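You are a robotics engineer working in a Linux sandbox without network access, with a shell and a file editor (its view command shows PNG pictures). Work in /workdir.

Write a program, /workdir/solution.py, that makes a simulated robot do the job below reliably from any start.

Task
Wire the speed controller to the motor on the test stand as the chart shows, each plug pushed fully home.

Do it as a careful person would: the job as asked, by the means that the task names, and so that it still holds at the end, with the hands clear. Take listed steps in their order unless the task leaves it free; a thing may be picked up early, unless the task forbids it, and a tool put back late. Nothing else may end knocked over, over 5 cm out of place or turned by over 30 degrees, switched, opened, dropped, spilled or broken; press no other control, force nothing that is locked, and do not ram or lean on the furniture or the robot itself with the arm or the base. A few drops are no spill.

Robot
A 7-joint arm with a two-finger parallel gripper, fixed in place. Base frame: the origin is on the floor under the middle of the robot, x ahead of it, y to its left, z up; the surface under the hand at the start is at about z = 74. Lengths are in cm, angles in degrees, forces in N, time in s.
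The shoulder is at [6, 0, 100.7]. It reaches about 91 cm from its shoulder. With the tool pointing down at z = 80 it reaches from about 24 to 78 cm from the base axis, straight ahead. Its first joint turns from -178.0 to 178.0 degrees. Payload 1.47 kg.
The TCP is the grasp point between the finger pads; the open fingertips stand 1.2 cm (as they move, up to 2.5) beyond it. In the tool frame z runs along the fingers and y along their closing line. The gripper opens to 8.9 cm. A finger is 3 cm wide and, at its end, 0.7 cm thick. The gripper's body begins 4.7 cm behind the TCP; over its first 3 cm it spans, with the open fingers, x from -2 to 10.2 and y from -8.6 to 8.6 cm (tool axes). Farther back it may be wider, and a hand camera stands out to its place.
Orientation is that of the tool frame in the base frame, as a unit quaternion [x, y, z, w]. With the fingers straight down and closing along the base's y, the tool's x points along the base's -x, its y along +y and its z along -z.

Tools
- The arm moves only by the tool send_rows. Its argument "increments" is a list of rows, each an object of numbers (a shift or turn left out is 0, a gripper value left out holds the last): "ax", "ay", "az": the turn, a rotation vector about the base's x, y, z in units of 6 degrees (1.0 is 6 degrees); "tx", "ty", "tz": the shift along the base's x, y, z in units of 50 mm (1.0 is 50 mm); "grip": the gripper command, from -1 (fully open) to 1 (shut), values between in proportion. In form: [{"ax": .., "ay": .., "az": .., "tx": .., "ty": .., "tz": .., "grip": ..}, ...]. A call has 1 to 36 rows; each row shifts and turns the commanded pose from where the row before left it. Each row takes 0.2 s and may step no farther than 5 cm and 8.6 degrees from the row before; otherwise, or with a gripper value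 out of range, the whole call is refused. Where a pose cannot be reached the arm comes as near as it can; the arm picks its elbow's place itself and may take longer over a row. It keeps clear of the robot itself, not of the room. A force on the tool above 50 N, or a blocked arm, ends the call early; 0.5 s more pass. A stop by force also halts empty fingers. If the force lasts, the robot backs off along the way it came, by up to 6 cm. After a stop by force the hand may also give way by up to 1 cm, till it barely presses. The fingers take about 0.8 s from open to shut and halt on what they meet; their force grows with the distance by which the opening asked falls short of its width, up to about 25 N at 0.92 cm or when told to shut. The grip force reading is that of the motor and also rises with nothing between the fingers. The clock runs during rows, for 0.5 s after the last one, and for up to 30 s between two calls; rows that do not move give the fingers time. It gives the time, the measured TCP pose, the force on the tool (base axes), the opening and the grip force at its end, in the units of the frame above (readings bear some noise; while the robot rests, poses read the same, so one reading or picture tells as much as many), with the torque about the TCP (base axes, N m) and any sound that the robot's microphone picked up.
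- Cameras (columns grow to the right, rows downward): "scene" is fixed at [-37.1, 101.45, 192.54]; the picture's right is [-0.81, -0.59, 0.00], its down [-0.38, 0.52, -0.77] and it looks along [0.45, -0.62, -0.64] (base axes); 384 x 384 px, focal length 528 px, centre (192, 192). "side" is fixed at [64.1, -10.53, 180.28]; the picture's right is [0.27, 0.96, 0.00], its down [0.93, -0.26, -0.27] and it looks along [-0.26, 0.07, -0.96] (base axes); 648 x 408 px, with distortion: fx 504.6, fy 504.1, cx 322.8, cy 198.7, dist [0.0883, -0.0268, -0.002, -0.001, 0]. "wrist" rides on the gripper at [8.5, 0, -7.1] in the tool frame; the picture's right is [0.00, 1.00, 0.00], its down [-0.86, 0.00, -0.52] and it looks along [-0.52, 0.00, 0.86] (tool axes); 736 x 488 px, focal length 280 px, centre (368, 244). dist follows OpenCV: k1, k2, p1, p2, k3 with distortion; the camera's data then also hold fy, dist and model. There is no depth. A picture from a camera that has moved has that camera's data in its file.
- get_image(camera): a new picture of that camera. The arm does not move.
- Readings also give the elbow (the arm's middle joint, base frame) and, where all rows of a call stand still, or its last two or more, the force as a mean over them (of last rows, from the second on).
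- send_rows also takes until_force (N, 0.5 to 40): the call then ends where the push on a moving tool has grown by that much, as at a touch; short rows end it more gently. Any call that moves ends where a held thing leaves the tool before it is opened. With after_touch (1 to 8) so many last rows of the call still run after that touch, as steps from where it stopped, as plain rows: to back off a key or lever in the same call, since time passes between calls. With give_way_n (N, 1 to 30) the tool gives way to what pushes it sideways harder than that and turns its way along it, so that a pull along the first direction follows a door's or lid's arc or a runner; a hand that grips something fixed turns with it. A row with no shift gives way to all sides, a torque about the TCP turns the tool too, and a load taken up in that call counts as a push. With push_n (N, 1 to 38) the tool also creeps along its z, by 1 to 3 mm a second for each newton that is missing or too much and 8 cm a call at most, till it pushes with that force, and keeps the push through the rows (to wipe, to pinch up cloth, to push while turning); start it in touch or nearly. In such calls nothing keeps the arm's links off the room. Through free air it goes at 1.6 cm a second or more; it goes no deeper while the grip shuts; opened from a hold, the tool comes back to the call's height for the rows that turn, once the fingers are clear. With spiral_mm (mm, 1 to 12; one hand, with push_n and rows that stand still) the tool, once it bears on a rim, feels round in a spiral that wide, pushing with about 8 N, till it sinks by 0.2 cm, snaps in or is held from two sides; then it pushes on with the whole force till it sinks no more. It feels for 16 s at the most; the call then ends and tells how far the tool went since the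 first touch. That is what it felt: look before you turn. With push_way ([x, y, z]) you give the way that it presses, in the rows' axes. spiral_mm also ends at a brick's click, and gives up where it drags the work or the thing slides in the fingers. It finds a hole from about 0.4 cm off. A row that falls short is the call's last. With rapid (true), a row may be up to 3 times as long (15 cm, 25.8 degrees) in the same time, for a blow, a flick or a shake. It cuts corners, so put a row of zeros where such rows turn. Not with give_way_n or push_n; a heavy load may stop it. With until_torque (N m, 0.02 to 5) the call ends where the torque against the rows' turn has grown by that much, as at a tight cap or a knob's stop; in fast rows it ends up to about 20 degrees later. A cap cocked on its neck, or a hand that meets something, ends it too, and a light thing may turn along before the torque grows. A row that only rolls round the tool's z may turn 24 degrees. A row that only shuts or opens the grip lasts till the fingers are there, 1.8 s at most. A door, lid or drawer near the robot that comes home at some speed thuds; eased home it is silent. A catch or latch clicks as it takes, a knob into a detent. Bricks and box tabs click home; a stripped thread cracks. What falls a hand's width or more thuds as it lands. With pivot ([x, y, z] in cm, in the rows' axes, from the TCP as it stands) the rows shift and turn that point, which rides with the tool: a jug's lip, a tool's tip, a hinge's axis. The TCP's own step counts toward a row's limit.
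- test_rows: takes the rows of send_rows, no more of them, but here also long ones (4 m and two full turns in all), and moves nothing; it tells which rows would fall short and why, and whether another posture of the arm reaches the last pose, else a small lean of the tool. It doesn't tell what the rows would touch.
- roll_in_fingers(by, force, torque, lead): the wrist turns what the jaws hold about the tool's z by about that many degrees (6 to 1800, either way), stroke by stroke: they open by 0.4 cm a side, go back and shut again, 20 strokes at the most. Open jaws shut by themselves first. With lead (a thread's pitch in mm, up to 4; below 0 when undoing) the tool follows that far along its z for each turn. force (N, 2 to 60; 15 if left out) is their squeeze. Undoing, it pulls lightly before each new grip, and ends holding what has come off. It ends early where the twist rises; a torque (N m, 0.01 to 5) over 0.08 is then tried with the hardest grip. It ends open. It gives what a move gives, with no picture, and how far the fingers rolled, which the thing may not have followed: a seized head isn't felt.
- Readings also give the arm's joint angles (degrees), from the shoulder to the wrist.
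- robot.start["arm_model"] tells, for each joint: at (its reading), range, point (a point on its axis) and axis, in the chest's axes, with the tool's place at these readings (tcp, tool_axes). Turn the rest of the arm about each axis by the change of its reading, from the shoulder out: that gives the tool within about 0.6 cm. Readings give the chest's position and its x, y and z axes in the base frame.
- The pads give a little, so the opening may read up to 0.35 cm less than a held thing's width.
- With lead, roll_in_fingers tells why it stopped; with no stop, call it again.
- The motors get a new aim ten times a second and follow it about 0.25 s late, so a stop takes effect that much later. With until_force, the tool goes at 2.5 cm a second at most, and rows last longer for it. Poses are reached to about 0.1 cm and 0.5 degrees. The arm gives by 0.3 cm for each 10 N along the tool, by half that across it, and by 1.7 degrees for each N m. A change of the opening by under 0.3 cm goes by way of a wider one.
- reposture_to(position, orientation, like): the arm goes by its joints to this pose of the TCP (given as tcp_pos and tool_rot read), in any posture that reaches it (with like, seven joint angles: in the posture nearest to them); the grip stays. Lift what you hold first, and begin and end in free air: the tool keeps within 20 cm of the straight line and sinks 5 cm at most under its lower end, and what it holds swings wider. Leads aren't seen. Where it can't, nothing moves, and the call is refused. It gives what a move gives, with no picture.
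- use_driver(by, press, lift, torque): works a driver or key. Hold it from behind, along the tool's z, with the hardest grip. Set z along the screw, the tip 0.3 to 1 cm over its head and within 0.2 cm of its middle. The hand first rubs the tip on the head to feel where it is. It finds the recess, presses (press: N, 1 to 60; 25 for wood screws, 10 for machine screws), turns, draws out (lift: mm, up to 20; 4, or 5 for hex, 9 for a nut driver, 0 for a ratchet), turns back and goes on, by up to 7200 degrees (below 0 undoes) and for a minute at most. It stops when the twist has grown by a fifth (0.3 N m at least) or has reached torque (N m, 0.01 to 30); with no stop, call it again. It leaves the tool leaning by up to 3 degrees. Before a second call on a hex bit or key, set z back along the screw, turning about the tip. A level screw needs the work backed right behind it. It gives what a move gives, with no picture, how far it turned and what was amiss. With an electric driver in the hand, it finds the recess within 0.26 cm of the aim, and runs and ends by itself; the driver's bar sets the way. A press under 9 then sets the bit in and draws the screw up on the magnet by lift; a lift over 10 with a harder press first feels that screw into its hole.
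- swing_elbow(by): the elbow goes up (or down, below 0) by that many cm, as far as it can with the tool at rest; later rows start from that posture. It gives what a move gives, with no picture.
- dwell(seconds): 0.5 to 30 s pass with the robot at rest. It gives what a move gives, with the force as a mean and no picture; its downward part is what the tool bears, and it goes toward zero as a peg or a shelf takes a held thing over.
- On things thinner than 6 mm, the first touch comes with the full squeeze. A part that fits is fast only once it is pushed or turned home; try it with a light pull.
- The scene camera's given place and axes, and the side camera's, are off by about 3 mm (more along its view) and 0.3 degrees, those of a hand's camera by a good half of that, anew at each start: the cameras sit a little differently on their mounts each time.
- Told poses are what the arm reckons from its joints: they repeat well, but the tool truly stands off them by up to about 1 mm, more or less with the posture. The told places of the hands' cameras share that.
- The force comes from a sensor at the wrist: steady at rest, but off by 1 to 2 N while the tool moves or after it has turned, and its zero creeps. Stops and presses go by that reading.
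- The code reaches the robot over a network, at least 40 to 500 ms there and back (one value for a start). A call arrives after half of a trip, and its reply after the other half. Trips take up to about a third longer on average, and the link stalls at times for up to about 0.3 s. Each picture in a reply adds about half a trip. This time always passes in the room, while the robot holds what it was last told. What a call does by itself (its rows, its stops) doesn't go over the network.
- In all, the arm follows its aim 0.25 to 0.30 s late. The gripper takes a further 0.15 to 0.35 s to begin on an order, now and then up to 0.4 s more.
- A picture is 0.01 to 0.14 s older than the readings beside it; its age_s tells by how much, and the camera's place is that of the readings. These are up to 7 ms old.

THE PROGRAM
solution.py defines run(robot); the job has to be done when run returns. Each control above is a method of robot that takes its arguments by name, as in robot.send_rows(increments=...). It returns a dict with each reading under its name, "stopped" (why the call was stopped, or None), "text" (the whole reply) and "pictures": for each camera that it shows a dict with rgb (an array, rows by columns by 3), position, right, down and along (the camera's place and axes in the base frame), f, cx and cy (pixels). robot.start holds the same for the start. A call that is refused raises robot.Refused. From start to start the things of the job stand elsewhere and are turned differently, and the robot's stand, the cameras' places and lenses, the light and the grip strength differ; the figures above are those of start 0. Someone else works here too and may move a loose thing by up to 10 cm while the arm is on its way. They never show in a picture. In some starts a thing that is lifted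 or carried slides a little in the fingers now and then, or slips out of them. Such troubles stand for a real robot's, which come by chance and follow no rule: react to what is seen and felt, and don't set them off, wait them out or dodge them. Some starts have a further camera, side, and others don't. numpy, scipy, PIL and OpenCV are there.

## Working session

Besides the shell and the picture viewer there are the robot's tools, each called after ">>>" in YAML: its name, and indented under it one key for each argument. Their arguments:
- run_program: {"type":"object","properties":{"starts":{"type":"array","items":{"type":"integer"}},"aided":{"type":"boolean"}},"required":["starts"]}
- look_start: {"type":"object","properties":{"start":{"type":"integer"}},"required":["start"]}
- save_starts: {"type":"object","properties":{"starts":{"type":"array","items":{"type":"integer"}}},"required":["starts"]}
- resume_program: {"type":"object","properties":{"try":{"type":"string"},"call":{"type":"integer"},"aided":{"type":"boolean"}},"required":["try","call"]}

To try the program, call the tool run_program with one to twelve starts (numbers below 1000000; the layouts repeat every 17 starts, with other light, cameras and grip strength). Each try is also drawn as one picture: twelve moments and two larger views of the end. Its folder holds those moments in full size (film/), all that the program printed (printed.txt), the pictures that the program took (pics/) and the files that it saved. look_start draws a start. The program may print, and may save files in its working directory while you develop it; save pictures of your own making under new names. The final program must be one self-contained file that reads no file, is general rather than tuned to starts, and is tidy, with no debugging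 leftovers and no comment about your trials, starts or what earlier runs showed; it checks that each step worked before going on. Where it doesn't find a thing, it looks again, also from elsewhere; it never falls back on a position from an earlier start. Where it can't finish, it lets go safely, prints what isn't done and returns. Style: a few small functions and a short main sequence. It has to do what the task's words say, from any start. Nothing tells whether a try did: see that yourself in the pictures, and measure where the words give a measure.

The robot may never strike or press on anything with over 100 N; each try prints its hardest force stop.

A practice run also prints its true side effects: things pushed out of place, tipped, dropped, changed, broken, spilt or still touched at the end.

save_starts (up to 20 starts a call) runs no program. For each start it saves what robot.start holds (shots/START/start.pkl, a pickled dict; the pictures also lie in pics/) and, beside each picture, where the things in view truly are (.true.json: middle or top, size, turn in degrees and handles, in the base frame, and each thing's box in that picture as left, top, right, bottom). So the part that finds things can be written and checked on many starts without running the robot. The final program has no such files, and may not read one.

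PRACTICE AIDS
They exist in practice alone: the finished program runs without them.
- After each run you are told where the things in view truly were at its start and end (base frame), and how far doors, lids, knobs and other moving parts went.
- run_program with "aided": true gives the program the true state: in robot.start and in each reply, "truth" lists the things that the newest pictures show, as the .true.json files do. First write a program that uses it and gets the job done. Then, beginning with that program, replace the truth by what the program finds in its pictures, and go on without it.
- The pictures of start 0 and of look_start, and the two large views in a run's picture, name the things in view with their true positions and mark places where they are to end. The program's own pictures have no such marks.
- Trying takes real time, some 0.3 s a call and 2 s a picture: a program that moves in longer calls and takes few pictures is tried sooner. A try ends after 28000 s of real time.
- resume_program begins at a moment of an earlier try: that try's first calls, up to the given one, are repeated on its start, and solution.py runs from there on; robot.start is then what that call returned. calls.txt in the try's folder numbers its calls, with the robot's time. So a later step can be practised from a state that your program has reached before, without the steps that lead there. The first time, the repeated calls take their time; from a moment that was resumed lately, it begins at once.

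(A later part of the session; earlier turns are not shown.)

```bash
cd /workdir && cat src/a_head.py src/b_view.py
```

```text
"""Wire the speed controller to the motor as the chart shows.

The plugs lie flat and the sockets face up, so each plug is gripped with the hand leaning
along it, tipped upright and pushed home. A plug that cannot be gripped that way where it
lies is taken to a free spot and gripped anew there. Lengths are in cm, angles in degrees, forces in N.
"""
from collections import Counter
from contextlib import suppress
from dataclasses import dataclass, replace
from itertools import product

import cv2
import numpy as np
from scipy import ndimage
from scipy.optimize import least_squares
from scipy.spatial.transform import Rotation

UP = np.array([0.0, 0.0, 1.0])
TABLE = 74.0

# Leads
HUES = {"blue": (220, 18), "yellow": (48, 12), "orange": (22, 10)}
BODY, PIN = 2.4, 1.0
BULLET_SECTION, SENSOR_SECTION = (1.1, 1.1), (1.7, 1.0)
SLACK_SPAN = (15.0, 19.5)
SEATING_FORCE, FLUSH = 21, 0.13

# Test stand; the sockets are listed from the motor's end to the controller's
LABELS = {"motor": ("C", "B", "A", "sensor"), "controller": ("sensor", "C", "B", "A")}
SOCKET_PITCH, BLOCK_HEIGHT = 3.3, 3.0
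PLATES = ((-5.5, 11.8), (-20.2, 20.2), (0.0, 0.8))
BLOCKS = ((-3.1, 1.5), (-17.5, 17.5), (0.0, BLOCK_HEIGHT))
ROW = ((-0.9, 0.9), (-16.2, 16.2), (BLOCK_HEIGHT, 7.0))
MACHINES = ((3.4, 11.0), (-17.5, 17.5), (0.0, 6.5))
FIXED_WIRES = ((1.5, 4.0), (-16.0, 16.0), (0.0, 2.5))
SEATED_PLUG = ((-0.75, 0.75), (-0.9, 0.9), (0.0, 3.5))
CHART_BOARD = ((0.0, 20.0), (-21.0, 21.0), (-20.0, 20.0))

# The free strip of table before the stand; heights at which the hand clears all leads and a lead hangs free
LANE, CRUISE, HOIST = -14.0, 28.0, 33.0

# Hand, in tool axes
FINGER_END, FINGER_HALF, FULL_OPENING = 2.5, 1.5, 8.9
CAMERA_AT, CAMERA_ALONG = np.array([8.5, 0.0, -7.0]), np.array([-0.52, 0.0, 0.855])
SHOULDER, WRIST_BEHIND, WRIST_OFFSET = np.array([6.0, 0.0, 100.7]), 24.7, 7.6

# Grips: leans with which a plug can be stood upright, and leans that only serve to move it
PLUGGING_LEANS, MOVING_LEANS = (55, 48), (0, 20, -20, 40, -40)
HOVER, SKIM = 0.45, 0.15


class Setback(Exception):
    """A step did not work out and may be tried afresh."""


# ---------------------------------------------------------------- geometry

def turned(yaw, pitch=0.0, roll=0.0):
    return Rotation.from_euler("ZYX", [yaw, pitch, roll], degrees=True).as_matrix()


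def bearing(vector):
    return float(np.degrees(np.arctan2(vector[1], vector[0])))


def nearest_turn(angle, to=0.0):
    return to + (angle - to + 180) % 360 - 180


def apart(a, b):
    return float(np.linalg.norm(np.subtract(a, b)))


def lattice(xs, ys, zs):
    return np.array(list(product(xs, ys, zs)), float)


def sheet(origin, axes, xs, ys, step):
    """A grid of points in a frame's xy plane; rows run along x and columns along y."""
    x, y = np.meshgrid(np.arange(xs[0], xs[1] + step / 2, step),
                       np.arange(ys[0], ys[1] + step / 2, step), indexing="ij")
    return origin + x[..., None] * axes[:, 0] + y[..., None] * axes[:, 1]


def ramp(value, low, high):
    return np.clip((value - low) / (high - low), 0, 1)


def largest_patch(mask):
    labels, count = ndimage.label(mask)
    return labels == 1 + np.bincount(labels.ravel())[1:].argmax() if count else mask


@dataclass
class Pose:
    """A tool pose with a level closing line.

    heading points to the camera's side and counts on past 180 as the wrist winds up;
    tilt leans the fingers from straight down toward that side.
    """
    at: np.ndarray
    heading: float
    tilt: float

    @property
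    def axes(self):
        return turned(self.heading, -self.tilt, 180)

    @property
    def stretch(self):
        """How far the wrist joint is from the shoulder; the arm spans 14 to 65."""
        *across, along = (SHOULDER - self.at) @ self.axes
        return np.hypot(np.hypot(*across) - WRIST_OFFSET, along + WRIST_BEHIND)

    def shifted(self, by):
        return replace(self, at=self.at + by)


def pose_with(tool_point, place, heading, tilt):
    """The pose that brings a point riding with the tool to a place."""
    pose = Pose(place, heading, tilt)
    return pose.shifted(-pose.axes @ tool_point)


def viewpoint(target, distance, heading, tilt):
    return pose_with(CAMERA_AT + distance * CAMERA_ALONG, target, heading, tilt)


@dataclass
class Plug:
    """A plug's body: x runs toward the pin and y across its width."""
    colour: str
    at: np.ndarray
    yaw: float
    pitch: float = 0.0
    roll: float = 0.0
    match: float = 0.0

    @property
    def axes(self):
        return turned(self.yaw, self.pitch, self.roll)

    @property
    def section(self):
        return SENSOR_SECTION if self.colour == "black" else BULLET_SECTION

    @property
    def on_edge(self):
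        return abs(np.sin(np.radians(self.roll))) > 0.7

    @property
    def width(self):
        return self.section[int(self.on_edge)]

    @property
    def height(self):
        return self.section[1 - self.on_edge]

    @property
    def tip(self):
        return self.ahead(BODY / 2 + PIN)

    def ahead(self, by):
        return self.at + by * self.axes[:, 0]

    def flat_on(self, z):
        return replace(self, at=np.r_[self.at[:2], z + self.height / 2], pitch=0.0)


# ---------------------------------------------------------------- pictures

class View:
    """A picture of the hand camera; mount corrects the camera's told place and axes."""

    def __init__(self, picture, tcp, tool_axes, opening, mount):
        self.picture = picture
        self.rgb = cv2.GaussianBlur(picture["rgb"].astype(np.float32), (0, 0), 0.6)
        self.hue, self.saturation, self.value = cv2.split(cv2.cvtColor(self.rgb, cv2.COLOR_RGB2HSV))
        self.centre = np.array([picture["cx"], picture["cy"]]) - 0.5
        self.remount(mount)
        self.clear = self.past_hand(tcp, tool_axes, opening / 2)
        self.masks = {}

    def remount(self, mount):
        told = np.column_stack([self.picture[name] for name in ("right", "down", "along")])
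        self.at = self.picture["position"] + told @ mount[:3]
        self.axes = told @ turned(*mount[3:6])

    def pixels(self, points):
        local = (points - self.at) @ self.axes
        return self.centre + self.picture["f"] * local[..., :2] / np.maximum(local[..., 2:], 0.1)

    def on_level(self, pixels, z):
        slopes = (pixels - self.centre) / self.picture["f"]
        rays = slopes @ self.axes[:, :2].T + self.axes[:, 2]
        return self.at + rays * ((z - self.at[2]) / np.minimum(rays[..., 2], -1e-3))[..., None]

    def sample(self, image, points):
        where = self.pixels(points).astype(np.float32)
        return cv2.remap(image.astype(np.float32), where, None, cv2.INTER_LINEAR)

    def beside(self, bodies):
        """0 where convex bodies, given by their corners, show, and 1 elsewhere."""
        image = np.ones(self.value.shape, np.float32)
        for corners in bodies:
            cv2.fillConvexPoly(image, cv2.convexHull(self.pixels(corners).round().astype(np.int32)), 0)
        return image

    def past_hand(self, tcp, tool_axes, gap):
        """1 where the room shows, 0 where the hand hides it."""
        end = FINGER_END - (2 * gap / FULL_OPENING) ** 2
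        pad = lattice((-1.6, 1.65), (gap - 0.08, gap + 0.8), (-1.5, end + 0.1))
        rib = lattice((-1.0, 1.0), (gap, gap + 1.45), (-1.5, end - 0.4))
        link = np.r_[lattice((-1.5, 1.7), (gap, gap + 2.0), (-1.2, -4.5)),
                     lattice((-1.5, 1.2), (gap + 6.0,), (-3.0, -4.5))]
        clear = self.beside(tcp + (part * [1, side, 1]) @ tool_axes.T
                            for part in (pad, rib, link) for side in (-1, 1))
        clear[int(0.88 * len(clear)):] = 0
        return clear

    def mask(self, colour):
        """How much of each pixel has a lead's colour."""
        if colour not in self.masks:
            self.masks[colour] = self.clear * (self.dark() if colour == "black" else self.tinted(colour))
        return self.masks[colour]

    def dark(self):
        """Black plastic is much darker than its surroundings or, where it shines, greyer."""
        light = self.value / (ndimage.grey_closing(cv2.blur(self.value, (5, 5)), size=71) + 1)
        coolness = np.clip(128 + 150 * np.log(self.rgb + 4) @ [-0.5, -0.5, 1], 0, 255)
        cooler = coolness - cv2.medianBlur(coolness.round().astype(np.uint8), 71)
        matt = ramp(light, 0.42, 0.22) * ramp(self.saturation * light, 0.2, 0.13)
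        shiny = ramp(light, 1.05, 0.9) * ramp(cooler, 6, 15)
        plates = ramp(cv2.blur(self.saturation * (abs(self.hue - 70) > 50), (3, 3)), 0.24, 0.36)
        return np.maximum(matt, shiny) * (1 - plates)

    def strength(self, colour):
        hue, spread = HUES[colour]
        return self.saturation * (abs(self.hue - hue) < spread) * (self.value > 25)

    def tinted(self, colour):
        strength = self.strength(colour)
        near_core = cv2.dilate((strength > 0.6).astype(np.uint8), np.ones((5, 5)))
        return near_core * (ramp(strength, 0.15, 0.68) if colour == "blue" else ramp(strength, 0.4, 0.78))

    def wire(self, colour, stand):
        """1 where a lead shows on the table, however thin and pale."""
        shows = self.strength(colour) > 0.3 if colour == "blue" else self.mask(colour) > 0.5
        if colour == "black":
            shows &= ~ndimage.binary_dilation(sum(map(self.mask, HUES)) > 0.5, iterations=5)
        return shows * self.clear * self.beside(stand.corners(box) for box in (PLATES, ROW, MACHINES))

    def bare(self, stand):
        """True where a pixel looks like most of the table in front of the stand."""
        table_points = sheet(stand.at, stand.axes, (-20, -5), (-45, 45), 0.5)
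        smooth = np.log(cv2.blur(self.rgb, (3, 3)) + 2)
        tint = smooth - smooth.mean(axis=2, keepdims=True)
        shown = self.sample(self.clear, table_points) > 0.9
        usual = np.median(self.sample(tint, table_points)[shown], axis=0)
        return (np.linalg.norm(tint - usual, axis=2) < 0.11) & (self.mask("black") < 0.4) & (self.clear > 0)


# ---------------------------------------------------------------- the stand and the chart

class Stand:
    """The two socket blocks. The frame sits on the table midway along the row of sockets,
    with x toward the motor and the controller behind them and y toward the controller."""

    def __init__(self, blocks, top):
        self.blocks, self.top = np.reshape(blocks, (2, 3)), top
        self.table = top - BLOCK_HEIGHT
        self.yaw = bearing(self.blocks[1] - self.blocks[0]) - 90
        self.at, self.axes = np.r_[self.blocks[:, :2].mean(axis=0), self.table], turned(self.yaw)
        self.sockets = {(unit, label): np.array([x, y, top]) + (k - 1.5) * SOCKET_PITCH * turned(yaw)[:, 1]
                        for unit, (x, y, yaw) in zip(LABELS, self.blocks)
                        for k, label in enumerate(LABELS[unit])}

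    def place(self, x, y, z=0.0):
        return self.at + self.axes @ [x, y, z]

    def local(self, points):
        return (points - self.at) @ self.axes

    def corners(self, box):
        return self.at + lattice(*box) @ self.axes.T


def spot_stand(view, table):
    """The stand's rough place, from its red and blue plates and the blocks on them."""
    points = sheet(table * UP, np.eye(3), (20, 85), (-65, 65), 0.2)
    hue, saturation, _ = cv2.split(cv2.cvtColor(view.sample(view.rgb * view.clear[..., None], points),
                                                cv2.COLOR_RGB2HSV))
    plates = []
    for plate_hue in (2, 210):
        mask = (abs(nearest_turn(hue - plate_hue)) < 13) & (saturation > 0.28) & (saturation < 0.68)
        mask = ndimage.binary_opening(mask, np.ones((4, 4)))
        mask &= largest_patch(ndimage.binary_dilation(mask, iterations=12))
        if mask.sum() < 800:
            return None
        plates.append(np.array(cv2.minAreaRect(points[mask][:, :2].astype(np.float32))[0]))
    yaw = bearing(plates[1] - plates[0]) - 90
    blocks = [spot_block(view, np.r_[plate, table + BLOCK_HEIGHT], yaw) for plate in plates]
    if min(score for score, _ in blocks) < 0.5:
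        return None
    motor, controller = (middle for _, middle in blocks)
    yaw = bearing(controller - motor) - 90
    return Stand([[*motor[:2], yaw], [*controller[:2], yaw]], table + BLOCK_HEIGHT)


def spot_block(view, near, yaw):
    """Match a block's light top with its four dark sockets; gives the score and the row's middle."""
    x, y, _ = sheet(0, np.eye(3), (-1.4, 2.4), (-7.6, 7.6), 0.1).transpose(2, 0, 1)
    holes = np.hypot(x, y % SOCKET_PITCH - SOCKET_PITCH / 2) < 0.35
    pattern = ((x < 1.55) & (abs(y) < 6.95) & ~holes).astype(np.float32)
    found = []
    for angle in yaw + np.arange(-12, 13, 1.5):
        points = sheet(near, turned(angle), (-12, 6), (-13, 13), 0.1)
        edges = [cv2.GaussianBlur(image, (0, 0), 1.5) - cv2.GaussianBlur(image, (0, 0), 6)
                 for image in (view.sample(view.rgb.min(axis=2), points), pattern)]
        _, score, _, (column, row) = cv2.minMaxLoc(cv2.matchTemplate(*edges, cv2.TM_CCOEFF_NORMED))
        found.append((score, points[row + 14, column + 76]))
    return max(found, key=lambda entry: entry[0])


def hole_middle(view, near, axes):
    """The middle of the empty socket close to a place, or None if it is not in plain view."""
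    for _ in range(3):
        points = sheet(near, axes, (-1.1, 1.1), (-0.8, 0.8), 0.025)
        light = view.sample(view.rgb.min(axis=2), points)
        high, low = np.percentile(light, [60, 1])
        if view.sample(view.clear, points).min() < 1 or low > 0.75 * high - 1:
            return None
        weight = ramp((high - light) / (high - low), 0.3, 0.7)
        near = np.tensordot(weight, points, 2) / weight.sum()
    return near if weight.sum() - weight[2:-2, 2:-2].sum() < 0.5 else None


def calibrate(views, stand):
    """Fit the blocks and the camera's mount together to the sockets seen from several sides."""
    sightings = []
    for view, (name, place) in product(views, stand.sockets.items()):
        middle = hole_middle(view, place, stand.axes)
        if middle is not None:
            sightings.append((view, name, view.pixels(middle)))
    if any(sum(name[0] == unit for _, name, _ in sightings) < 6 for unit in LABELS):
        raise Setback("too few sockets are in view")

    def misfit(values):
        sockets = Stand(values[6:12], values[12]).sockets
        for view, arm_error in zip(views, values[13:].reshape(-1, 3)):
            view.remount(values)
            view.at += arm_error
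        errors = [view.pixels(sockets[name]) - pixel for view, name, pixel in sightings]
        return np.r_[np.ravel(errors), 3 * values[:6], 8 * values[13:]]

    start = np.r_[np.zeros(6), stand.blocks.ravel(), stand.top, np.zeros(3 * len(views))]
    fit = least_squares(misfit, start, loss="soft_l1", f_scale=0.5)
    if np.median(abs(fit.fun)) > 0.6:
        raise Setback("the sockets do not fit the stand")
    return Stand(fit.x[6:12], fit.x[12]), fit.x[:6]


def chart_line(view, colour, stand):
    """The picture points where a coloured line of the chart ends, the motor's end first."""
    mask = view.mask(colour) > 0.4
    labels, count = ndimage.label(ndimage.binary_dilation(mask, iterations=5))
    lines = []
    for label in range(1, count + 1):
        pixels = np.argwhere(mask & (labels == label))[:, ::-1]
        x, y, _ = stand.local(view.on_level(pixels, stand.table)).T
        if len(pixels) > 100 and x.min() > 13:
            thickness, length = np.sqrt(np.linalg.eigvalsh(np.cov(pixels.T)))
            if length > 8 * thickness:
                lines.append(pixels[np.argsort(y)])
    if not lines:
        raise Setback(f"the chart's {colour} line is not in view")
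    tenths = np.array_split(max(lines, key=len), 10)
    return np.array([tenths[0].mean(axis=0), tenths[-1].mean(axis=0)])


def triangulate(views, pixels, near):
    fit = least_squares(lambda point: np.ravel([view.pixels(point) for view in views]) - np.ravel(pixels), near)
    if abs(fit.fun).max() > 4:
        raise Setback("the pictures of the chart disagree")
    return fit.x


class Chart:
    """Which sockets each lead joins, and where the chart's board stands."""

    def __init__(self, views, stand):
        lines = np.array([[chart_line(view, colour, stand) for view in views] for colour in HUES])
        ends = np.array([[triangulate(views, line[:, end], stand.place(25, 0, 10)) for end in (0, 1)]
                         for line in lines])
        downward = np.argsort(-ends[..., 2], axis=0)
        steps = np.diff(np.take_along_axis(ends, downward[..., None], axis=0), axis=0).reshape(-1, 3)
        if np.ptp(steps, axis=0).max() > 1.5 or steps[:, 2].max() > -1.5:
            raise Setback("the chart's lines do not end in even rows")
        self.wiring = {"black": {unit: "sensor" for unit in LABELS}}
        for colour, row in zip(HUES, np.argsort(downward, axis=0)):
            self.wiring[colour] = {unit: "ABC"[k] for unit, k in zip(LABELS, row)}
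        self.at = ends.mean(axis=(0, 1))
        yaw = bearing((ends[:, 1] - ends[:, 0]).sum(axis=0)) - 90
        back, _, up = ((ends.reshape(-1, 3) - self.at) @ turned(yaw)).T
        self.axes = turned(yaw, np.degrees(np.arctan(back @ up / (up @ up))))


# ---------------------------------------------------------------- plugs

def plug_pattern(section, yaw, step):
    """Weights that sum to 1 over a plug's body and lead when nothing lies round them."""
    x, y, _ = sheet(0, turned(-yaw), (-3, 3), (-3, 3), step).transpose(2, 0, 1)
    half = section[0] / 2
    body = (abs(x) < BODY / 2) & (abs(y) < half)
    lead = (x < -BODY / 2 - 0.3) & (x > -BODY / 2 - 1.5) & (abs(y) < 0.2)
    flanks = (abs(x) < BODY / 2) & (abs(abs(y) - half - 0.7) < 0.2)
    ends = (abs(abs(x) - BODY / 2 - 0.8) < 0.3) & (abs(abs(y) - half) < 0.15)
    parts = ((1.1, body & (abs(y) > 0.25)), (-0.4, body), (0.3, lead), (-0.5, lead[::-1, ::-1]),
             (-0.6, flanks), (-0.6, ends))
    return sum(weight * part / part.sum() for weight, part in parts).astype(np.float32)


def spot_plugs(view, colour, stand):
    """Likely loose plugs of a colour; match is high for a clear one amid bare table."""
    step, yaws = 0.125, np.arange(0, 360, 15)
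    points = sheet(stand.place(0, 0, 0.55), stand.axes, (-21.5, 16), (-58, 58), step)
    off_stand = view.beside(stand.corners(box) for box in (ROW, FIXED_WIRES, MACHINES))
    mask = view.sample(view.mask(colour) * off_stand, points)
    section = Plug(colour, stand.at, 0).section
    scores = np.array([cv2.filter2D(mask, -1, plug_pattern(section, yaw, step)) for yaw in yaws])
    best = scores.max(axis=0)
    amid_table = ramp(cv2.blur(view.sample(view.bare(stand), points), (49, 49)), -0.5, 0.5)
    amid_table *= ramp(cv2.blur(view.sample(view.beside([stand.corners(PLATES)]), points), (17, 17)), -1.1, 0.4)
    peaks = np.argwhere((best > 0.3) & (best == ndimage.maximum_filter(best, 15)))
    plugs = []
    for i, j in sorted(map(tuple, peaks), key=lambda peak: -best[peak] * amid_table[peak])[:5]:
        guess = Plug(colour, points[i, j], stand.yaw + yaws[scores[:, i, j].argmax()])
        plug = fit_either_way([view], guess, (1, 1, 0, 20, 0, 0))
        if all(apart(plug.at, other.at) > 0.8 for other in plugs):
            plugs.append(replace(plug, match=plug.match * amid_table[i, j]))
    return sorted(plugs, key=lambda plug: -plug.match)


def cover(outline, pixels, blur=1.3):
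    """How far each pixel lies within the convex hull of some picture points."""
    hull = outline[cv2.convexHull(outline.astype(np.float32), returnPoints=False)[:, 0]]
    normals = (np.roll(hull, -1, axis=0) - hull) @ [[0, -1], [1, 0]]
    normals /= np.linalg.norm(normals, axis=1, keepdims=True) + 1e-9
    outside = (normals @ pixels.T - (normals * hull).sum(axis=1, keepdims=True)).max(axis=0)
    return 0.5 - 0.5 * np.tanh(outside / blur)


def silhouette(plug, view, pixels, seen):
    """The plug as its colour's mask would show it; the metal pin may count in or not."""
    def ring(x, radius):
        return [[x, radius * np.cos(a), radius * np.sin(a)] for a in np.arange(8) * np.pi / 4]

    axes, (y, z) = plug.axes, np.array(plug.section) / 2
    body = np.r_[lattice((-BODY / 2, BODY / 2), (0.1 - y, y - 0.1), (-z, z)),
                 lattice((-BODY / 2, BODY / 2), (-y, y), (0.1 - z, z - 0.1))]
    sleeve = np.array(ring(-BODY / 2 + 0.2, 0.42) + ring(-BODY / 2 - 1.9, 0.2))
    pin = lattice((BODY / 2, BODY / 2 + PIN), (0.3 - y, y - 0.3), (-0.23, 0.23))
    body, sleeve, pin = (cover(view.pixels(plug.at + part @ axes.T), pixels) for part in (body, sleeve, pin))
    pin_in_front = ramp((view.at - plug.ahead(BODY / 2)) @ axes[:, 0], -1, 1)
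    plastic = np.maximum(body, sleeve) * (1 - pin * pin_in_front)
    metal = np.minimum(pin, 1 - plastic)
    return plastic + metal * np.clip(metal @ (seen - plastic) / (metal @ metal + 1), 0, plug.colour == "black")


def fit_plug(views, guess, slack):
    """Fit a plug's outline to pictures. slack gives the expected error of the guess along the
    plug, across it and off its top, and in yaw, pitch and roll; 0 keeps that part fixed."""
    slack, frame = np.array(slack, float), turned(guess.yaw, guess.pitch)
    windows = []
    for view in views:
        radius = 2.8 * view.picture["f"] / ((guess.at - view.at) @ view.axes[:, 2])
        offsets = lattice(*[np.linspace(-1, 1, 71)] * 2, [0])[:, :2]
        pixels = view.pixels(guess.at) + radius * offsets[np.hypot(*offsets.T) < 1]
        seen, clear = (ndimage.map_coordinates(image, pixels.T[::-1], order=1)
                       for image in (view.mask(guess.colour), view.clear))
        windows.append((view, pixels[clear > 0.99], seen[clear > 0.99]))

    def varied(values):
        change = np.zeros(6)
        change[slack > 0] = values * slack[slack > 0]
        return Plug(guess.colour, guess.at + frame @ change[:3], *(change[3:] + (guess.yaw, guess.pitch, guess.roll)))

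    def misfit(values):
        plug = varied(values)
        return np.concatenate([silhouette(plug, view, pixels, seen) - seen for view, pixels, seen in windows] + [values])

    plug = varied(least_squares(misfit, np.zeros(np.count_nonzero(slack)), ftol=1e-4, max_nfev=30).x)
    overlaps = []
    for view, pixels, seen in windows:
        drawn = silhouette(plug, view, pixels, seen)
        overlaps.append(np.minimum(drawn, seen).sum() / max(np.maximum(drawn, seen).sum(), 250))
    return replace(plug, match=min(overlaps))


def fit_either_way(views, guess, slack):
    rolls = (0, 60, 120) if guess.colour == "black" else (0,)
    fits = [fit_plug(views, replace(guess, yaw=guess.yaw + turn, roll=roll), slack)
            for turn, roll in product((0, 180), rolls)]
    return max(fits, key=lambda plug: plug.match)


def slide_of(plug, view):
    """How far a held plug's body reaches past where it is expected to end, or None if that is unclear."""
    step, half, axes = 0.025, plug.width * (0.35 if plug.colour == "black" else 0.55), turned(plug.yaw, plug.pitch)
    points = sheet(plug.ahead(BODY / 2) + plug.height / 2 * axes[:, 2], axes, (-4.5, 3.0), (-half, half), step)
    red, green, blue = view.sample(view.rgb, points).transpose(2, 0, 1)
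    if plug.colour == "black":
        profile = -np.log(green.mean(axis=1) + 30)
    else:
        profile = (np.log((red + 8) / (blue + 8)) * (-1 if plug.colour == "blue" else 1)).max(axis=1)
    drops = np.correlate(profile, np.r_[np.full(40, 1 / 40), np.full(20, -1 / 20)])
    slides = np.arange(len(drops)) * step - 3.5
    best = np.argmax(drops * np.interp(slides, (-3.5, 0, 2.5), (0.5, 1, 0.2)))
    return slides[best] if drops[best] > 0.2 else None
```

```bash
cd /workdir && cat src/c_arm.py && cat dev/wrap.py
```

```text
# ---------------------------------------------------------------- the arm

def easy_pose(at, heading, tilt=0):
    """A pose near the given one that neither folds, stretches nor winds up the arm."""
    facing, radius = bearing(at), np.clip(np.hypot(*at[:2]), 31 - tilt / 4, 56 - tilt / 4)
    return Pose(turned(facing) @ [radius, 0, at[2]], np.clip(heading, facing - 155, facing + 155), tilt)


def over(pose, z, tilt=0):
    return easy_pose(np.r_[pose.at[:2], z], pose.heading, tilt)


def steps(start, goals, shift, turn):
    """Poses on the way through the goals, each within a shift and a turn of the one before."""
    poses = []
    for goal in goals:
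        way, swing, tip = goal.at - start.at, goal.heading - start.heading, goal.tilt - start.tilt
        count = int(max(np.linalg.norm(way) / shift, np.hypot(swing, tip) / turn)) + 1
        poses += [Pose(start.at + part * way, start.heading + part * swing, start.tilt + part * tip)
                  for part in np.arange(1, count + 1) / count]
        start = goal
    return poses


class Arm:
    def __init__(self, robot):
        self.robot, self.reading = robot, robot.start
        self.mount, self.sounds = np.zeros(6), set()

    @property
    def axes(self):
        return Rotation.from_quat(self.reading["tool_rot"]).as_matrix()

    @property
    def pose(self):
        at, axes = np.array(self.reading["tcp_pos"], float), self.axes
        heading = nearest_turn(bearing(axes[:, 1]) + 90, bearing(at) - self.reading["joint angles"][-1])
        return Pose(at, heading, np.degrees(np.arctan2(axes[2, 0], -axes[2, 2])))

    @property
    def opening(self):
        return self.reading["width"]

    def place_of(self, tool_point):
        return self.pose.at + self.axes @ tool_point

    def call(self, control, **arguments):
        try:
            self.reading = getattr(self.robot, control)(**arguments)
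        except self.robot.Refused as refusal:
            raise Setback(f"the robot refused a move ({refusal})") from refusal
        return self.listen(self.reading)

    def listen(self, reply):
        self.sounds |= {sound for sound in ("snap", "pop") if sound in reply["text"].partition("heard")[2]}
        return reply

    def heard(self, sound):
        """Whether a sound has come since this was last asked."""
        came = sound in self.sounds
        self.sounds.discard(sound)
        return came

    def rows(self, goals, shift, turn):
        rows, at, axes = [], self.pose.at, self.axes
        for pose in steps(self.pose, goals, shift, turn):
            step = np.r_[(pose.at - at) / 5, Rotation.from_matrix(pose.axes @ axes.T).as_rotvec(degrees=True) / 6]
            rows.append(dict(zip(("tx", "ty", "tz", "ax", "ay", "az"), step.tolist())))
            at, axes = pose.at, pose.axes
        return rows

    def can_reach(self, *goals):
        try:
            return "every row is in reach" in self.robot.test_rows(increments=self.rows(goals, 15, 35))["text"]
        except self.robot.Refused:
            return False

    def first_way(self, ways):
        """The first of several ways that the arm can follow to its end."""
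        for way in ways:
            if self.can_reach(*way):
                return way
        raise Setback("the arm has no way there")

    def is_at(self, goal):
        here = self.pose
        return apart(here.at, goal.at) < 1 and np.hypot(here.heading - goal.heading, here.tilt - goal.tilt) < 5

    def move(self, *goals, pace=3.5, **limits):
        poses = steps(self.pose, goals, pace, 7)
        for first in range(0, len(poses), 32):
            part = poses[first:first + 32]
            if self.call("send_rows", increments=self.rows(part, 4.9, 8.4), **limits)["stopped"]:
                raise Setback(self.reading["stopped"])
            if not self.is_at(part[-1]):
                raise Setback("the arm fell short")

    def settle(self, *goals, pace=3.5):
        """Move, then take out what the arm is left off the last goal."""
        self.move(*goals, pace=pace)
        self.call("dwell", seconds=0.5)
        self.move(goals[-1])

    def edge(self, *goals):
        """Move in small steps close to the table."""
        self.move(*goals, pace=0.15, until_force=15)

    def feel(self, way, force, pace=0.12):
        """Shift the tool until it meets a force; True if it did."""
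        count = min(int(np.linalg.norm(way) / pace) + 1, 36)
        row = dict(zip(("tx", "ty", "tz"), (way / count / 5).tolist()))
        return bool(self.call("send_rows", increments=[row] * count, until_force=force)["stopped"])

    def straighten(self, goal):
        """Go to a pose by the joints, with the elbow as nearly upright as it can be."""
        facing = bearing(goal.at)
        self.call("reposture_to", position=goal.at.tolist(),
                  orientation=Rotation.from_matrix(goal.axes).as_quat().tolist(),
                  like=[facing, -20, 0, 120, 0, 70, float(np.clip(facing - goal.heading, -160, 160))])

    def fly(self, goal):
        """Rise, and cross over to a pose high above the table."""
        here = self.pose
        if here.at[2] < goal.at[2] - 4:
            tops = over(here, goal.at[2]), here.shifted((goal.at - here.at) * UP), over(here, goal.at[2], -30)
            with suppress(Setback):
                self.move(*self.first_way([here.shifted(4 * UP), top] for top in tops), pace=4.5)
        for _ in range(2):
            with suppress(Setback):
                self.move(goal, pace=4.5)
            if not self.is_at(goal) or abs(self.reading["joint angles"][2]) > 35:
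                with suppress(Setback):
                    self.straighten(goal)
            if self.is_at(goal):
                return
            self.straighten(over(self.pose, goal.at[2]))
        raise Setback("the arm found no way across")

    def grip(self, opening):
        if opening < FULL_OPENING or self.opening < FULL_OPENING - 0.2:
            self.call("send_rows", increments=[{"grip": 1 - 2 * opening / FULL_OPENING}, {}])

    def look(self):
        self.call("dwell", seconds=0.5)
        picture = self.listen(self.robot.get_image(camera="wrist"))["pictures"]["wrist"]
        return View(picture, self.pose.at, self.axes, self.opening, self.mount)

    def look_from(self, poses):
        views = []
        for pose in poses:
            self.move(pose)
            views.append(self.look())
        return views




# ======== development wrapper
import pickle as _pk, traceback as _tb
np.set_printoptions(precision=2, suppress=True, linewidth=250, legacy="1.25")
_S = dict(n=0, pic=0, t=0, last=None, sb=[])
import re as _re
def note(*a):
    s = " ".join(str(x) for x in a).replace("array", "").replace("\n", " ")
    s = _re.sub(r"(\d\.\d\d)\d+", r"\1", s)
    if s.startswith("SETBACK"): _S["sb"].append(f"c{_S['n']} " + s[8:70])
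    with open("log.txt", "a") as f: f.write(f"[c{_S['n']} p{_S['pic']-1} t{_S['t']:.0f}] {s}\n")
_rng = np.random.default_rng()
def pick(options):
    o = options[_rng.integers(len(options))]; note("pick", o); return o
def peek(camera="scene"): _S["spy"].get_image(camera=camera); note("peek")
_init = Setback.__init__
def _noted(s, *a): Exception.__init__(s, *a); note("raised", str(a[0])[:110])
Setback.__init__ = _noted
class _Spy:
    def __init__(s, r): s._r = r; s.start = r.start; s.Refused = r.Refused; _S["last"] = r.start; _S["spy"] = s
    def __getattr__(s, name):
        def f(**k):
            try: out = getattr(s._r, name)(**k)
            except s._r.Refused as e:
                open("moves.txt", "a").write(f"c{_S['n']} {name} REFUSED {e}\n"); raise
            _S["n"] += 1
            if name == "get_image":
                P = dict(out["pictures"][k["camera"]]); l = _S["last"]
                P.update(tcp=np.array(l["tcp_pos"]), R=Rotation.from_quat(l["tool_rot"]).as_matrix(), width=l["width"], truth=out.get("truth"), q=l["joint angles"], call=_S["n"])
                P["png"] = cv2.imencode(".png", P.pop("rgb"))[1]
                _pk.dump(P, open(f"p{_S['pic']:03d}.pkl", "wb")); _S["pic"] += 1
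                near = [(t["centre"], t["yaw"], t["tilt"]) for t in out.get("truth") or [] if "plug" in t["name"] and apart(t["centre"][:2], l["tcp_pos"][:2]) < 7]
                open("moves.txt", "a").write(f"c{_S['n']} pic {_S['pic']-1} {near}\n")
            elif name == "test_rows":
                open("moves.txt", "a").write(f"c{_S['n']} test {out['text'][:200]!r}\n")
            else:
                _S["last"] = out; _S["t"] = out["time"]
                heard = _re.findall("heard.*", out["text"])
                kk = {a: b for a, b in k.items() if a not in ("increments", "position", "orientation", "like")}
                open("moves.txt", "a").write(f"c{_S['n']} {name} {len(k.get('increments', []))} {kk} t{out['time']} {out['tcp_pos']} F{out['ft_force']} w{out['width']} q{[round(x) for x in out['joint angles']]} {heard or ''} {out['stopped'] or ''}\n")
                if heard and "snap" not in heard[0]: note("HEARD", heard)
            return out
        return f
_run = run
def run(robot):
    try: _run(_Spy(robot))
    except Exception: note(_tb.format_exc()); print(_tb.format_exc()[-600:])
    print("pics", _S["pic"], "setbacks", len(_S["sb"]))
```

```bash
cd /workdir && sed -n 1,330p src/d_plan.py
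```

```text
# ---------------------------------------------------------------- grips

def hand_points(opening):
    """Points on the hand's outside, in tool axes; all but the fingers have some room to spare."""
    gap = opening / 2
    half = np.concatenate([
        lattice((-1.45, 0, 1.45), (gap, gap + 0.7), (2.4, 1, -1)),
        lattice((-0.85, 0.85), (gap + 1.3,), (1.8, 0.5, -1)),
        lattice((-1.9, 0, 1.9), (gap, gap + 2.4), (-2.5,)),
        lattice((-2.2, 0, 2.2), (0, 2, 4, gap + 4.8), (-4.7,)),
        lattice((-4.3, 0, 4.3), (0, 1.7, 3.4, 5, 6.8), (-6.7, -9, -11, -13, -16)),
        lattice((-6.3,), (0, 1, 2.1), (-7.4, -9, -11, -12.5)),
        lattice((7, 9, 10.4), (0, 1.5, 3), (-5.5, -7.5, -9.5)),
        lattice((-6, 0, 6), (0, 3, 6), (-20, -26, -32)),
    ])
    return np.r_[half, half * [1, -1, 1]]


def distance_to_box(points, box):
    low, high = np.transpose(box)
    return np.maximum(low - points, points - high).max(axis=1).min()


def grip_on(plug, heading, lean):
    """The grip with the hand leaning back over the lead and the fingertips level with the
    plug's underside. At a plugging lean it leaves the body's front edge free."""
    along, _, up = turned(plug.yaw, plug.pitch).T
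    corner = np.array([-np.sign(lean) * FINGER_HALF, 0, FINGER_END])
    behind = np.sign(lean) * np.interp(lean, PLUGGING_LEANS[::-1], (1.02, 0.87))
    return pose_with(corner, plug.at - behind * along - plug.height / 2 * up, heading, lean - plug.pitch)


def headings_along(plug, side=0):
    """Headings that about face along a plug, the easier ones first.
    With a side, only those to which the wrist winds that way, if it can."""
    facing = bearing(plug.at)
    swing = nearest_turn(plug.yaw - facing, 10 * side)
    swings = [swing - np.sign(swing) * less for less in (0, 8, -8, 360, 352)]
    return [facing + each for each in swings[:3 if (facing + swing) * side > 0 else 5] if abs(each) < 200]


@dataclass
class Hold:
    """Where a held plug's tip is in tool axes, and the tool's tilt that lays the plug level."""
    plug: Plug
    tip: np.ndarray
    lean: float

    @classmethod
    def of(cls, plug, pose):
        return cls(plug, (plug.tip - pose.at) @ pose.axes * [1, 0, 1], pose.tilt + plug.pitch)

    @property
    def free_length(self):
        """How far the tip stands out past the fingers."""
        return (self.tip - [FINGER_HALF, 0, FINGER_END]) @ turned(0, -self.lean)[:, 0]

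    @property
    def can_go_home(self):
        return self.lean > min(PLUGGING_LEANS) - 3 and PIN < self.free_length < PIN + 0.8

    def upright_at(self, place, heading):
        return pose_with(self.tip, place, heading, self.lean - 90)

    def carried(self, pose):
        plug = replace(self.plug, at=pose.at + pose.axes @ self.tip, yaw=pose.heading, pitch=self.lean - pose.tilt)
        return replace(plug, at=2 * plug.at - plug.tip)


# ---------------------------------------------------------------- getting to know the bench

def find_stand(arm):
    arm.grip(FULL_OPENING)
    heading = np.copysign(180, arm.pose.heading)
    for x, y in ((40, -4), (46, 10), (36, -22), (50, -10), (36, 22)):
        with suppress(Setback):
            arm.fly(easy_pose([x, y, TABLE + 34], heading))
            rough = spot_stand(arm.look(), TABLE)
            if rough:
                stand, arm.mount = calibrate(views_round(arm, rough), rough)
                return stand
    raise Setback("the test stand was not found")


def views_round(arm, stand):
    side = np.copysign(1, stand.at[1])
    arm.fly(Pose(stand.place(-6, 0, 32), 0, 10))
    return arm.look_from(viewpoint(stand.place(0, y * side, BLOCK_HEIGHT), 25, stand.yaw + heading * side, tilt)
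                         for y, heading, tilt in ((0, 0, 18), (8, 90, 0), (2, 155, 10), (6, 165, -20)))


def read_chart(arm, stand):
    side = np.copysign(1, stand.at[1])
    for x, ys in ((-2, (10, 0)), (0, (16, 6)), (-4, (2, -8)), (2, (4, 14))):
        poses = [Pose(stand.place(x, y * side, z), stand.yaw + 170 * side, -33) for y, z in zip(ys, (31, 40))]
        with suppress(Setback):
            arm.fly(over(poses[0], poses[0].at[2]))
            return Chart(arm.look_from(poses), stand)
    raise Setback("the chart could not be read")


class Bench:
    """What is known of the bench, and the ways to look for plugs on it.

    seated gives the hold and the pose with which each socket's plug went home, and tried
    lists the places where the plug now in work has been taken up or laid down.
    """

    def __init__(self, arm):
        self.arm = arm
        self.stand = find_stand(arm)
        self.chart = read_chart(arm, self.stand)
        note(self.stand.blocks, self.stand.top, arm.mount, self.chart.wiring, self.chart.at, self.chart.axes[:, 0])
        self.seated, self.tried = {}, []
        self.overview = self.partner_side = None
        self.last_seen = self.locate_leads()
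        note("leads", self.last_seen)

    def sockets_of(self, colour, seated):
        return [name for name in self.chart.wiring[colour].items() if (name in self.seated) == seated]

    def unfinished(self):
        """The sensor lead, which needs most room at the sockets, then each side's leads from the stand outward."""
        return sorted((colour for colour in self.chart.wiring if self.sockets_of(colour, seated=False)),
                      key=lambda colour: (colour != "black", self.last_seen[colour] > 0, abs(self.last_seen[colour])))

    def tries_near(self, place, radius):
        return sum(apart(place, tried) < radius for tried in self.tried)

    def clearance(self, pose, opening):
        """How far the hand keeps from the stand, the plugs in it and the chart."""
        points = pose.at + hand_points(opening) @ pose.axes.T
        local = self.stand.local(points)
        return min(distance_to_box(local, BLOCKS), distance_to_box(local, MACHINES), 26 - local[:, 0].max(),
                   distance_to_box((points - self.chart.at) @ self.chart.axes, CHART_BOARD) - 3,
                   *(distance_to_box(points - self.stand.sockets[name], SEATED_PLUG) for name in self.seated))

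    def survey(self, x, y):
        self.arm.fly(pose_with(CAMERA_AT, self.stand.place(x, y, 38), self.stand.yaw, 24))
        self.arm.grip(FULL_OPENING)
        self.overview = self.arm.look()
        return self.overview

    def locate_leads(self):
        """How far along the bench each lead lies."""
        overviews, places = [self.survey(-9, y) for y in (-20, 20)], {}
        for colour in self.chart.wiring:
            guesses = [guess for view in overviews for guess in spot_plugs(view, colour, self.stand)]
            best = max(guesses, key=lambda guess: guess.match, default=self.stand)
            places[colour] = self.stand.local(best.at)[1]
        return places

    def unseen_plugs(self):
        """The sockets whose plugs went home but are not seen standing in them."""
        unseen = {name: hold.plug.colour for name, (hold, _) in self.seated.items()}
        for x, y in ((-17, -8), (-17, 8), (-10, 22), (-10, -22)):
            view = self.survey(x, y) if unseen else None
            for name, colour in list(unseen.items()):
                body = sheet(self.stand.sockets[name], turned(self.stand.yaw, -90), (0.2, 2.0), (-0.4, 0.4), 0.1)
                note("standing", name, view.sample(view.mask(colour), body).mean())
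                if view.sample(view.mask(colour), body).mean() > 0.75:
                    del unseen[name]
        return list(unseen)

    def examine(self, guess):
        """Look closely at a likely plug from two places."""
        arm, table = self.arm, self.stand.table
        facing = bearing(guess.at)
        swing = np.clip(nearest_turn(guess.yaw - facing), -140, 140)
        tilt = np.interp(np.hypot(*guess.at[:2]), (25, 35, 55, 75), (28, 12, 12, -15)) * -np.cos(np.radians(swing))
        middle = viewpoint(guess.at, 21, facing + swing, tilt)
        while middle.stretch < 24:
            middle = middle.shifted(turned(facing)[:, 0])
        poses = [middle.shifted(by * middle.axes[:, 1]) for by in (-5, 5)]
        while min(self.clearance(pose, FULL_OPENING) for pose in poses) < 3 and poses[0].at[2] < table + 22:
            poses = [pose.shifted(UP) for pose in poses]
        if apart(arm.pose.at, guess.at) > 20 or abs(arm.pose.heading - middle.heading) > 90:
            arm.fly(over(middle, table + CRUISE))
        views = arm.look_from(poses)
        plug = fit_either_way(views, guess, (1, 1, 1, 20, 20, 30 * (guess.colour == "black")))
        resting = table + plug.height / 2 + BODY / 2 * abs(plug.axes[2, 0])
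        if plug.at[2] < resting:
            plug = fit_plug(views, replace(plug, at=np.r_[plug.at[:2], resting]), (1, 1, 0, 20, 0, 0))
        note("examined", plug, self.stand.local(plug.at))
        return plug, views

    def has_room(self, plug, views):
        """Whether the table is bare where the fingers come down beside a plug."""
        foot, flank = np.r_[plug.at[:2], self.stand.table], plug.width / 2
        points = np.concatenate([sheet(foot, turned(plug.yaw), (-2, 1), ys, 0.25)
                                 for ys in ((flank + 0.5, flank + 1.5), (-flank - 1.5, -flank - 0.5))])
        room = np.max([view.sample(view.bare(self.stand), points) for view in views], axis=0).mean()
        note("room", room)
        return room > 0.95

    def likely_plugs(self, colour, x, y):
        """What looks like a lead's loose plugs from one place. The plug that twists its lead less
        by going first leads: the inner one, or the outer one of the sensor plugs, which make a quarter turn."""
        guesses = [guess for guess in spot_plugs(self.survey(x, y), colour, self.stand) if guess.match > 0.45]
        note("guesses", [(self.stand.local(g.at)[:2], round(g.yaw), g.match) for g in guesses])
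        return sorted(guesses[:3], key=lambda guess: (
            guess.match < guesses[0].match - 0.2, self.tries_near(guess.at, 1.5),
            abs(self.stand.local(guess.at)[1]) * (-1 if colour == "black" else 1)))

    def loose_plugs(self, colour):
        """Look for a lead's loose plugs; yields each with whether it has room round it."""
        side = np.copysign(1, self.last_seen[colour])
        for x, y in ((-9, np.clip(self.last_seen[colour], -22, 22)), (-2, 30 * side), (-14, 0), (-9, -22 * side)):
            guesses, found = self.likely_plugs(colour, x, y), False
            for guess in guesses:
                plug, views = self.examine(guess)
                if plug.match > 0.6:
                    found, self.last_seen[colour] = True, self.stand.local(plug.at)[1]
                    partner = next((other for other in guesses if other is not guess and other.match > 0.7), None)
                    self.partner_side = partner and (partner, np.sign((plug.at - partner.at) @ partner.axes[:, 1]))
                    if self.tries_near(plug.at, 1) < 2:
                        yield plug, self.has_room(plug, views)
            if found:
                return

    def crosses_another(self, colour):
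        """Whether a lead touches another loose one on the table."""
        view, points = self.overview, sheet(self.stand.at, self.stand.axes, (-22, 16), (-58, 58), 0.15)
        near = {each: ndimage.binary_dilation(view.sample(view.wire(each, self.stand), points) > 0.7, iterations=3)
                for each in self.unfinished()}
        return any((near[colour] & near[other]).sum() > 30 for other in near if other != colour)

    def free_stretch(self, colour):
        """A stretch of a lead near its plugs that can be gripped, with the table barest to its left."""
        def merit(wire):
            def share(image, ys):
                return view.sample(image, sheet(wire.at, wire.axes, (-1.6, 1.6), ys, 0.2)).mean()

            return (min(share(mask, (0, 0)), share(bare, (0.8, 1.6)), share(bare, (-1.6, -0.8)), 0.85)
                    - share(mask, (-0.6, 0.6)) / 4 + share(bare, (2, 6)) / 5 - apart(wire.at, plugs[0].at) / 60)

        plugs = self.likely_plugs(colour, -9, np.clip(self.last_seen[colour], -22, 22))
        view = self.overview
        mask, bare = view.wire(colour, self.stand), view.bare(self.stand)
        places = view.on_level(np.argwhere(mask)[::4, ::-1], self.stand.table + 0.25)
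        wires = [Plug(colour, place, yaw) for place in places for yaw in range(0, 360, 15)
                 if plugs and 3 < apart(place, plugs[0].at) < 13]
        wire = max(wires, key=merit, default=None)
        if wire is None or merit(wire) < 0.5:
            raise Setback(f"the {colour} lead was not found lying where it can be taken")
        return wire

    def free_spots(self, plug):
        """Places to lay a plug for a plugging grip, those that are bare and disturb its lead least first."""
        def suits(spot):
            grip = grip_on(spot, spot.yaw, PLUGGING_LEANS[0])
            slack = all(SLACK_SPAN[0] < np.hypot(*way[:2]) < SLACK_SPAN[1]
                        and abs(nearest_turn(spot.yaw - bearing(way))) < 35
                        for way in (spot.at - stand.sockets[name] for name in anchors))
            return (slack and abs(spot.yaw - bearing(spot.at)) < 160 and np.hypot(*spot.at[:2]) > 29
                    and 22 < grip.stretch < 62 and self.clearance(grip, 3) > 0.4)

        def crowding(spot):
            partner, side = self.partner_side
            return ramp(side * (spot.at - partner.at) @ partner.axes[:, 1], 4, 1)

        def cost(spot):
            foot, axes = spot.at - spot.height / 2 * UP, spot.axes
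            return (apart(spot.ahead(-12), plug.ahead(-12)) + 0.6 * apart(spot.at, plug.at)
                    + np.interp(abs(spot.yaw - plug.yaw), (0, 100, 360), (0, 10, 110)) + 20 * self.tries_near(spot.at, 4)
                    + (20 * crowding(spot) if self.partner_side else 0)
                    - 40 * view.sample(bare, sheet(foot, axes, (-3, 3), (-3, 3), 0.25)).mean()
                    + 200 * view.sample(others, sheet(foot, axes, (-8, 4), (-5, 5), 0.25)).mean())

        view, stand, anchors = self.overview, self.stand, self.sockets_of(plug.colour, seated=True)
        bare, others = view.bare(stand), sum(view.mask(other) for other in self.chart.wiring if other != plug.colour)
        spots = [replace(plug, at=stand.place(x, y), yaw=stand.yaw + yaw * side).flat_on(stand.table)
                 for x, y, yaw, side in product(range(-16, -3), range(-44, 45, 2), range(90, 211, 15), (-1, 1))]
        return sorted(filter(suits, spots), key=cost)


# ---------------------------------------------------------------- handling plugs

class Hands:
    """Takes plugs up, carries them and pushes them home."""

    def __init__(self, bench):
        self.bench, self.arm, self.stand = bench, bench.arm, bench.stand
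        self.hold, self.pulled_out = None, Counter()

    def can_follow(self, poses, opening, spare_turn=5):
        last = poses[-1]
        beyond = replace(last, heading=last.heading + np.copysign(spare_turn, last.heading))
        return (self.bench.clearance(last, opening) > 0 and 13.6 < last.stretch < 64
                and self.arm.can_reach(*poses, beyond))

    def in_lane(self, y, z, heading, x=LANE):
        """An easy carrying pose that keeps a trailing lead away from the table's edge."""
        pose = easy_pose(self.stand.place(x, y, z), heading, 20)
        return pose.shifted(max(LANE - self.stand.local(pose.at)[0], 0) * self.stand.axes[:, 0])

    def carry(self, *poses):
        self.arm.move(*poses, until_force=8)

    def gripped(self, plug):
        """The plug, lying flat or on edge as the opening of the shut fingers tells."""
        if not min(plug.section) - 0.25 < self.arm.opening < np.hypot(*plug.section) + 0.1:
            raise Setback(f"the {plug.colour} plug is not in the fingers")
        return replace(plug, roll=90 * (self.arm.opening < plug.section[0] - 0.3))

    def measured(self):
        """The hold, by how far the plug is seen to stand out of the fingers."""
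        plug = self.gripped(self.hold.carried(self.arm.pose))
        slide = slide_of(plug, self.arm.look())
        note("in hand", self.hold.free_length, slide, self.arm.opening)
        return Hold.of(replace(plug, at=plug.ahead(slide or 0)), self.arm.pose)

    def reach_for(self, plug, headings, lean, opening):
        """Bring the open fingers down astride a plug; False if the hand has no room or reach for that."""
        arm = self.arm
        for heading in headings:
            grip = grip_on(plug, heading, lean)
            above = replace(grip, tilt=min(grip.tilt, 35)).shifted(8 * UP)
            if self.bench.clearance(grip, opening) < 0.1 or grip.stretch > 64:
                continue
            if abs(heading - arm.pose.heading) > 120 or apart(arm.pose.at[:2], grip.at[:2]) > 20:
                arm.fly(over(grip, self.stand.table + CRUISE))
            if self.can_follow([above, grip.shifted(4 * UP), grip], opening):
                note("reach", heading, lean)
                self.bench.tried.append(plug.at)
                arm.move(above)
                arm.grip(opening)
                arm.settle(grip.shifted(4.5 * UP), grip.shifted((HOVER + 1.6) * UP), pace=2)
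                if arm.feel(-1.6 * UP, 3) and arm.pose.at[2] > grip.at[2] + HOVER + 0.25:
                    raise Setback("the fingers came down on something")
```

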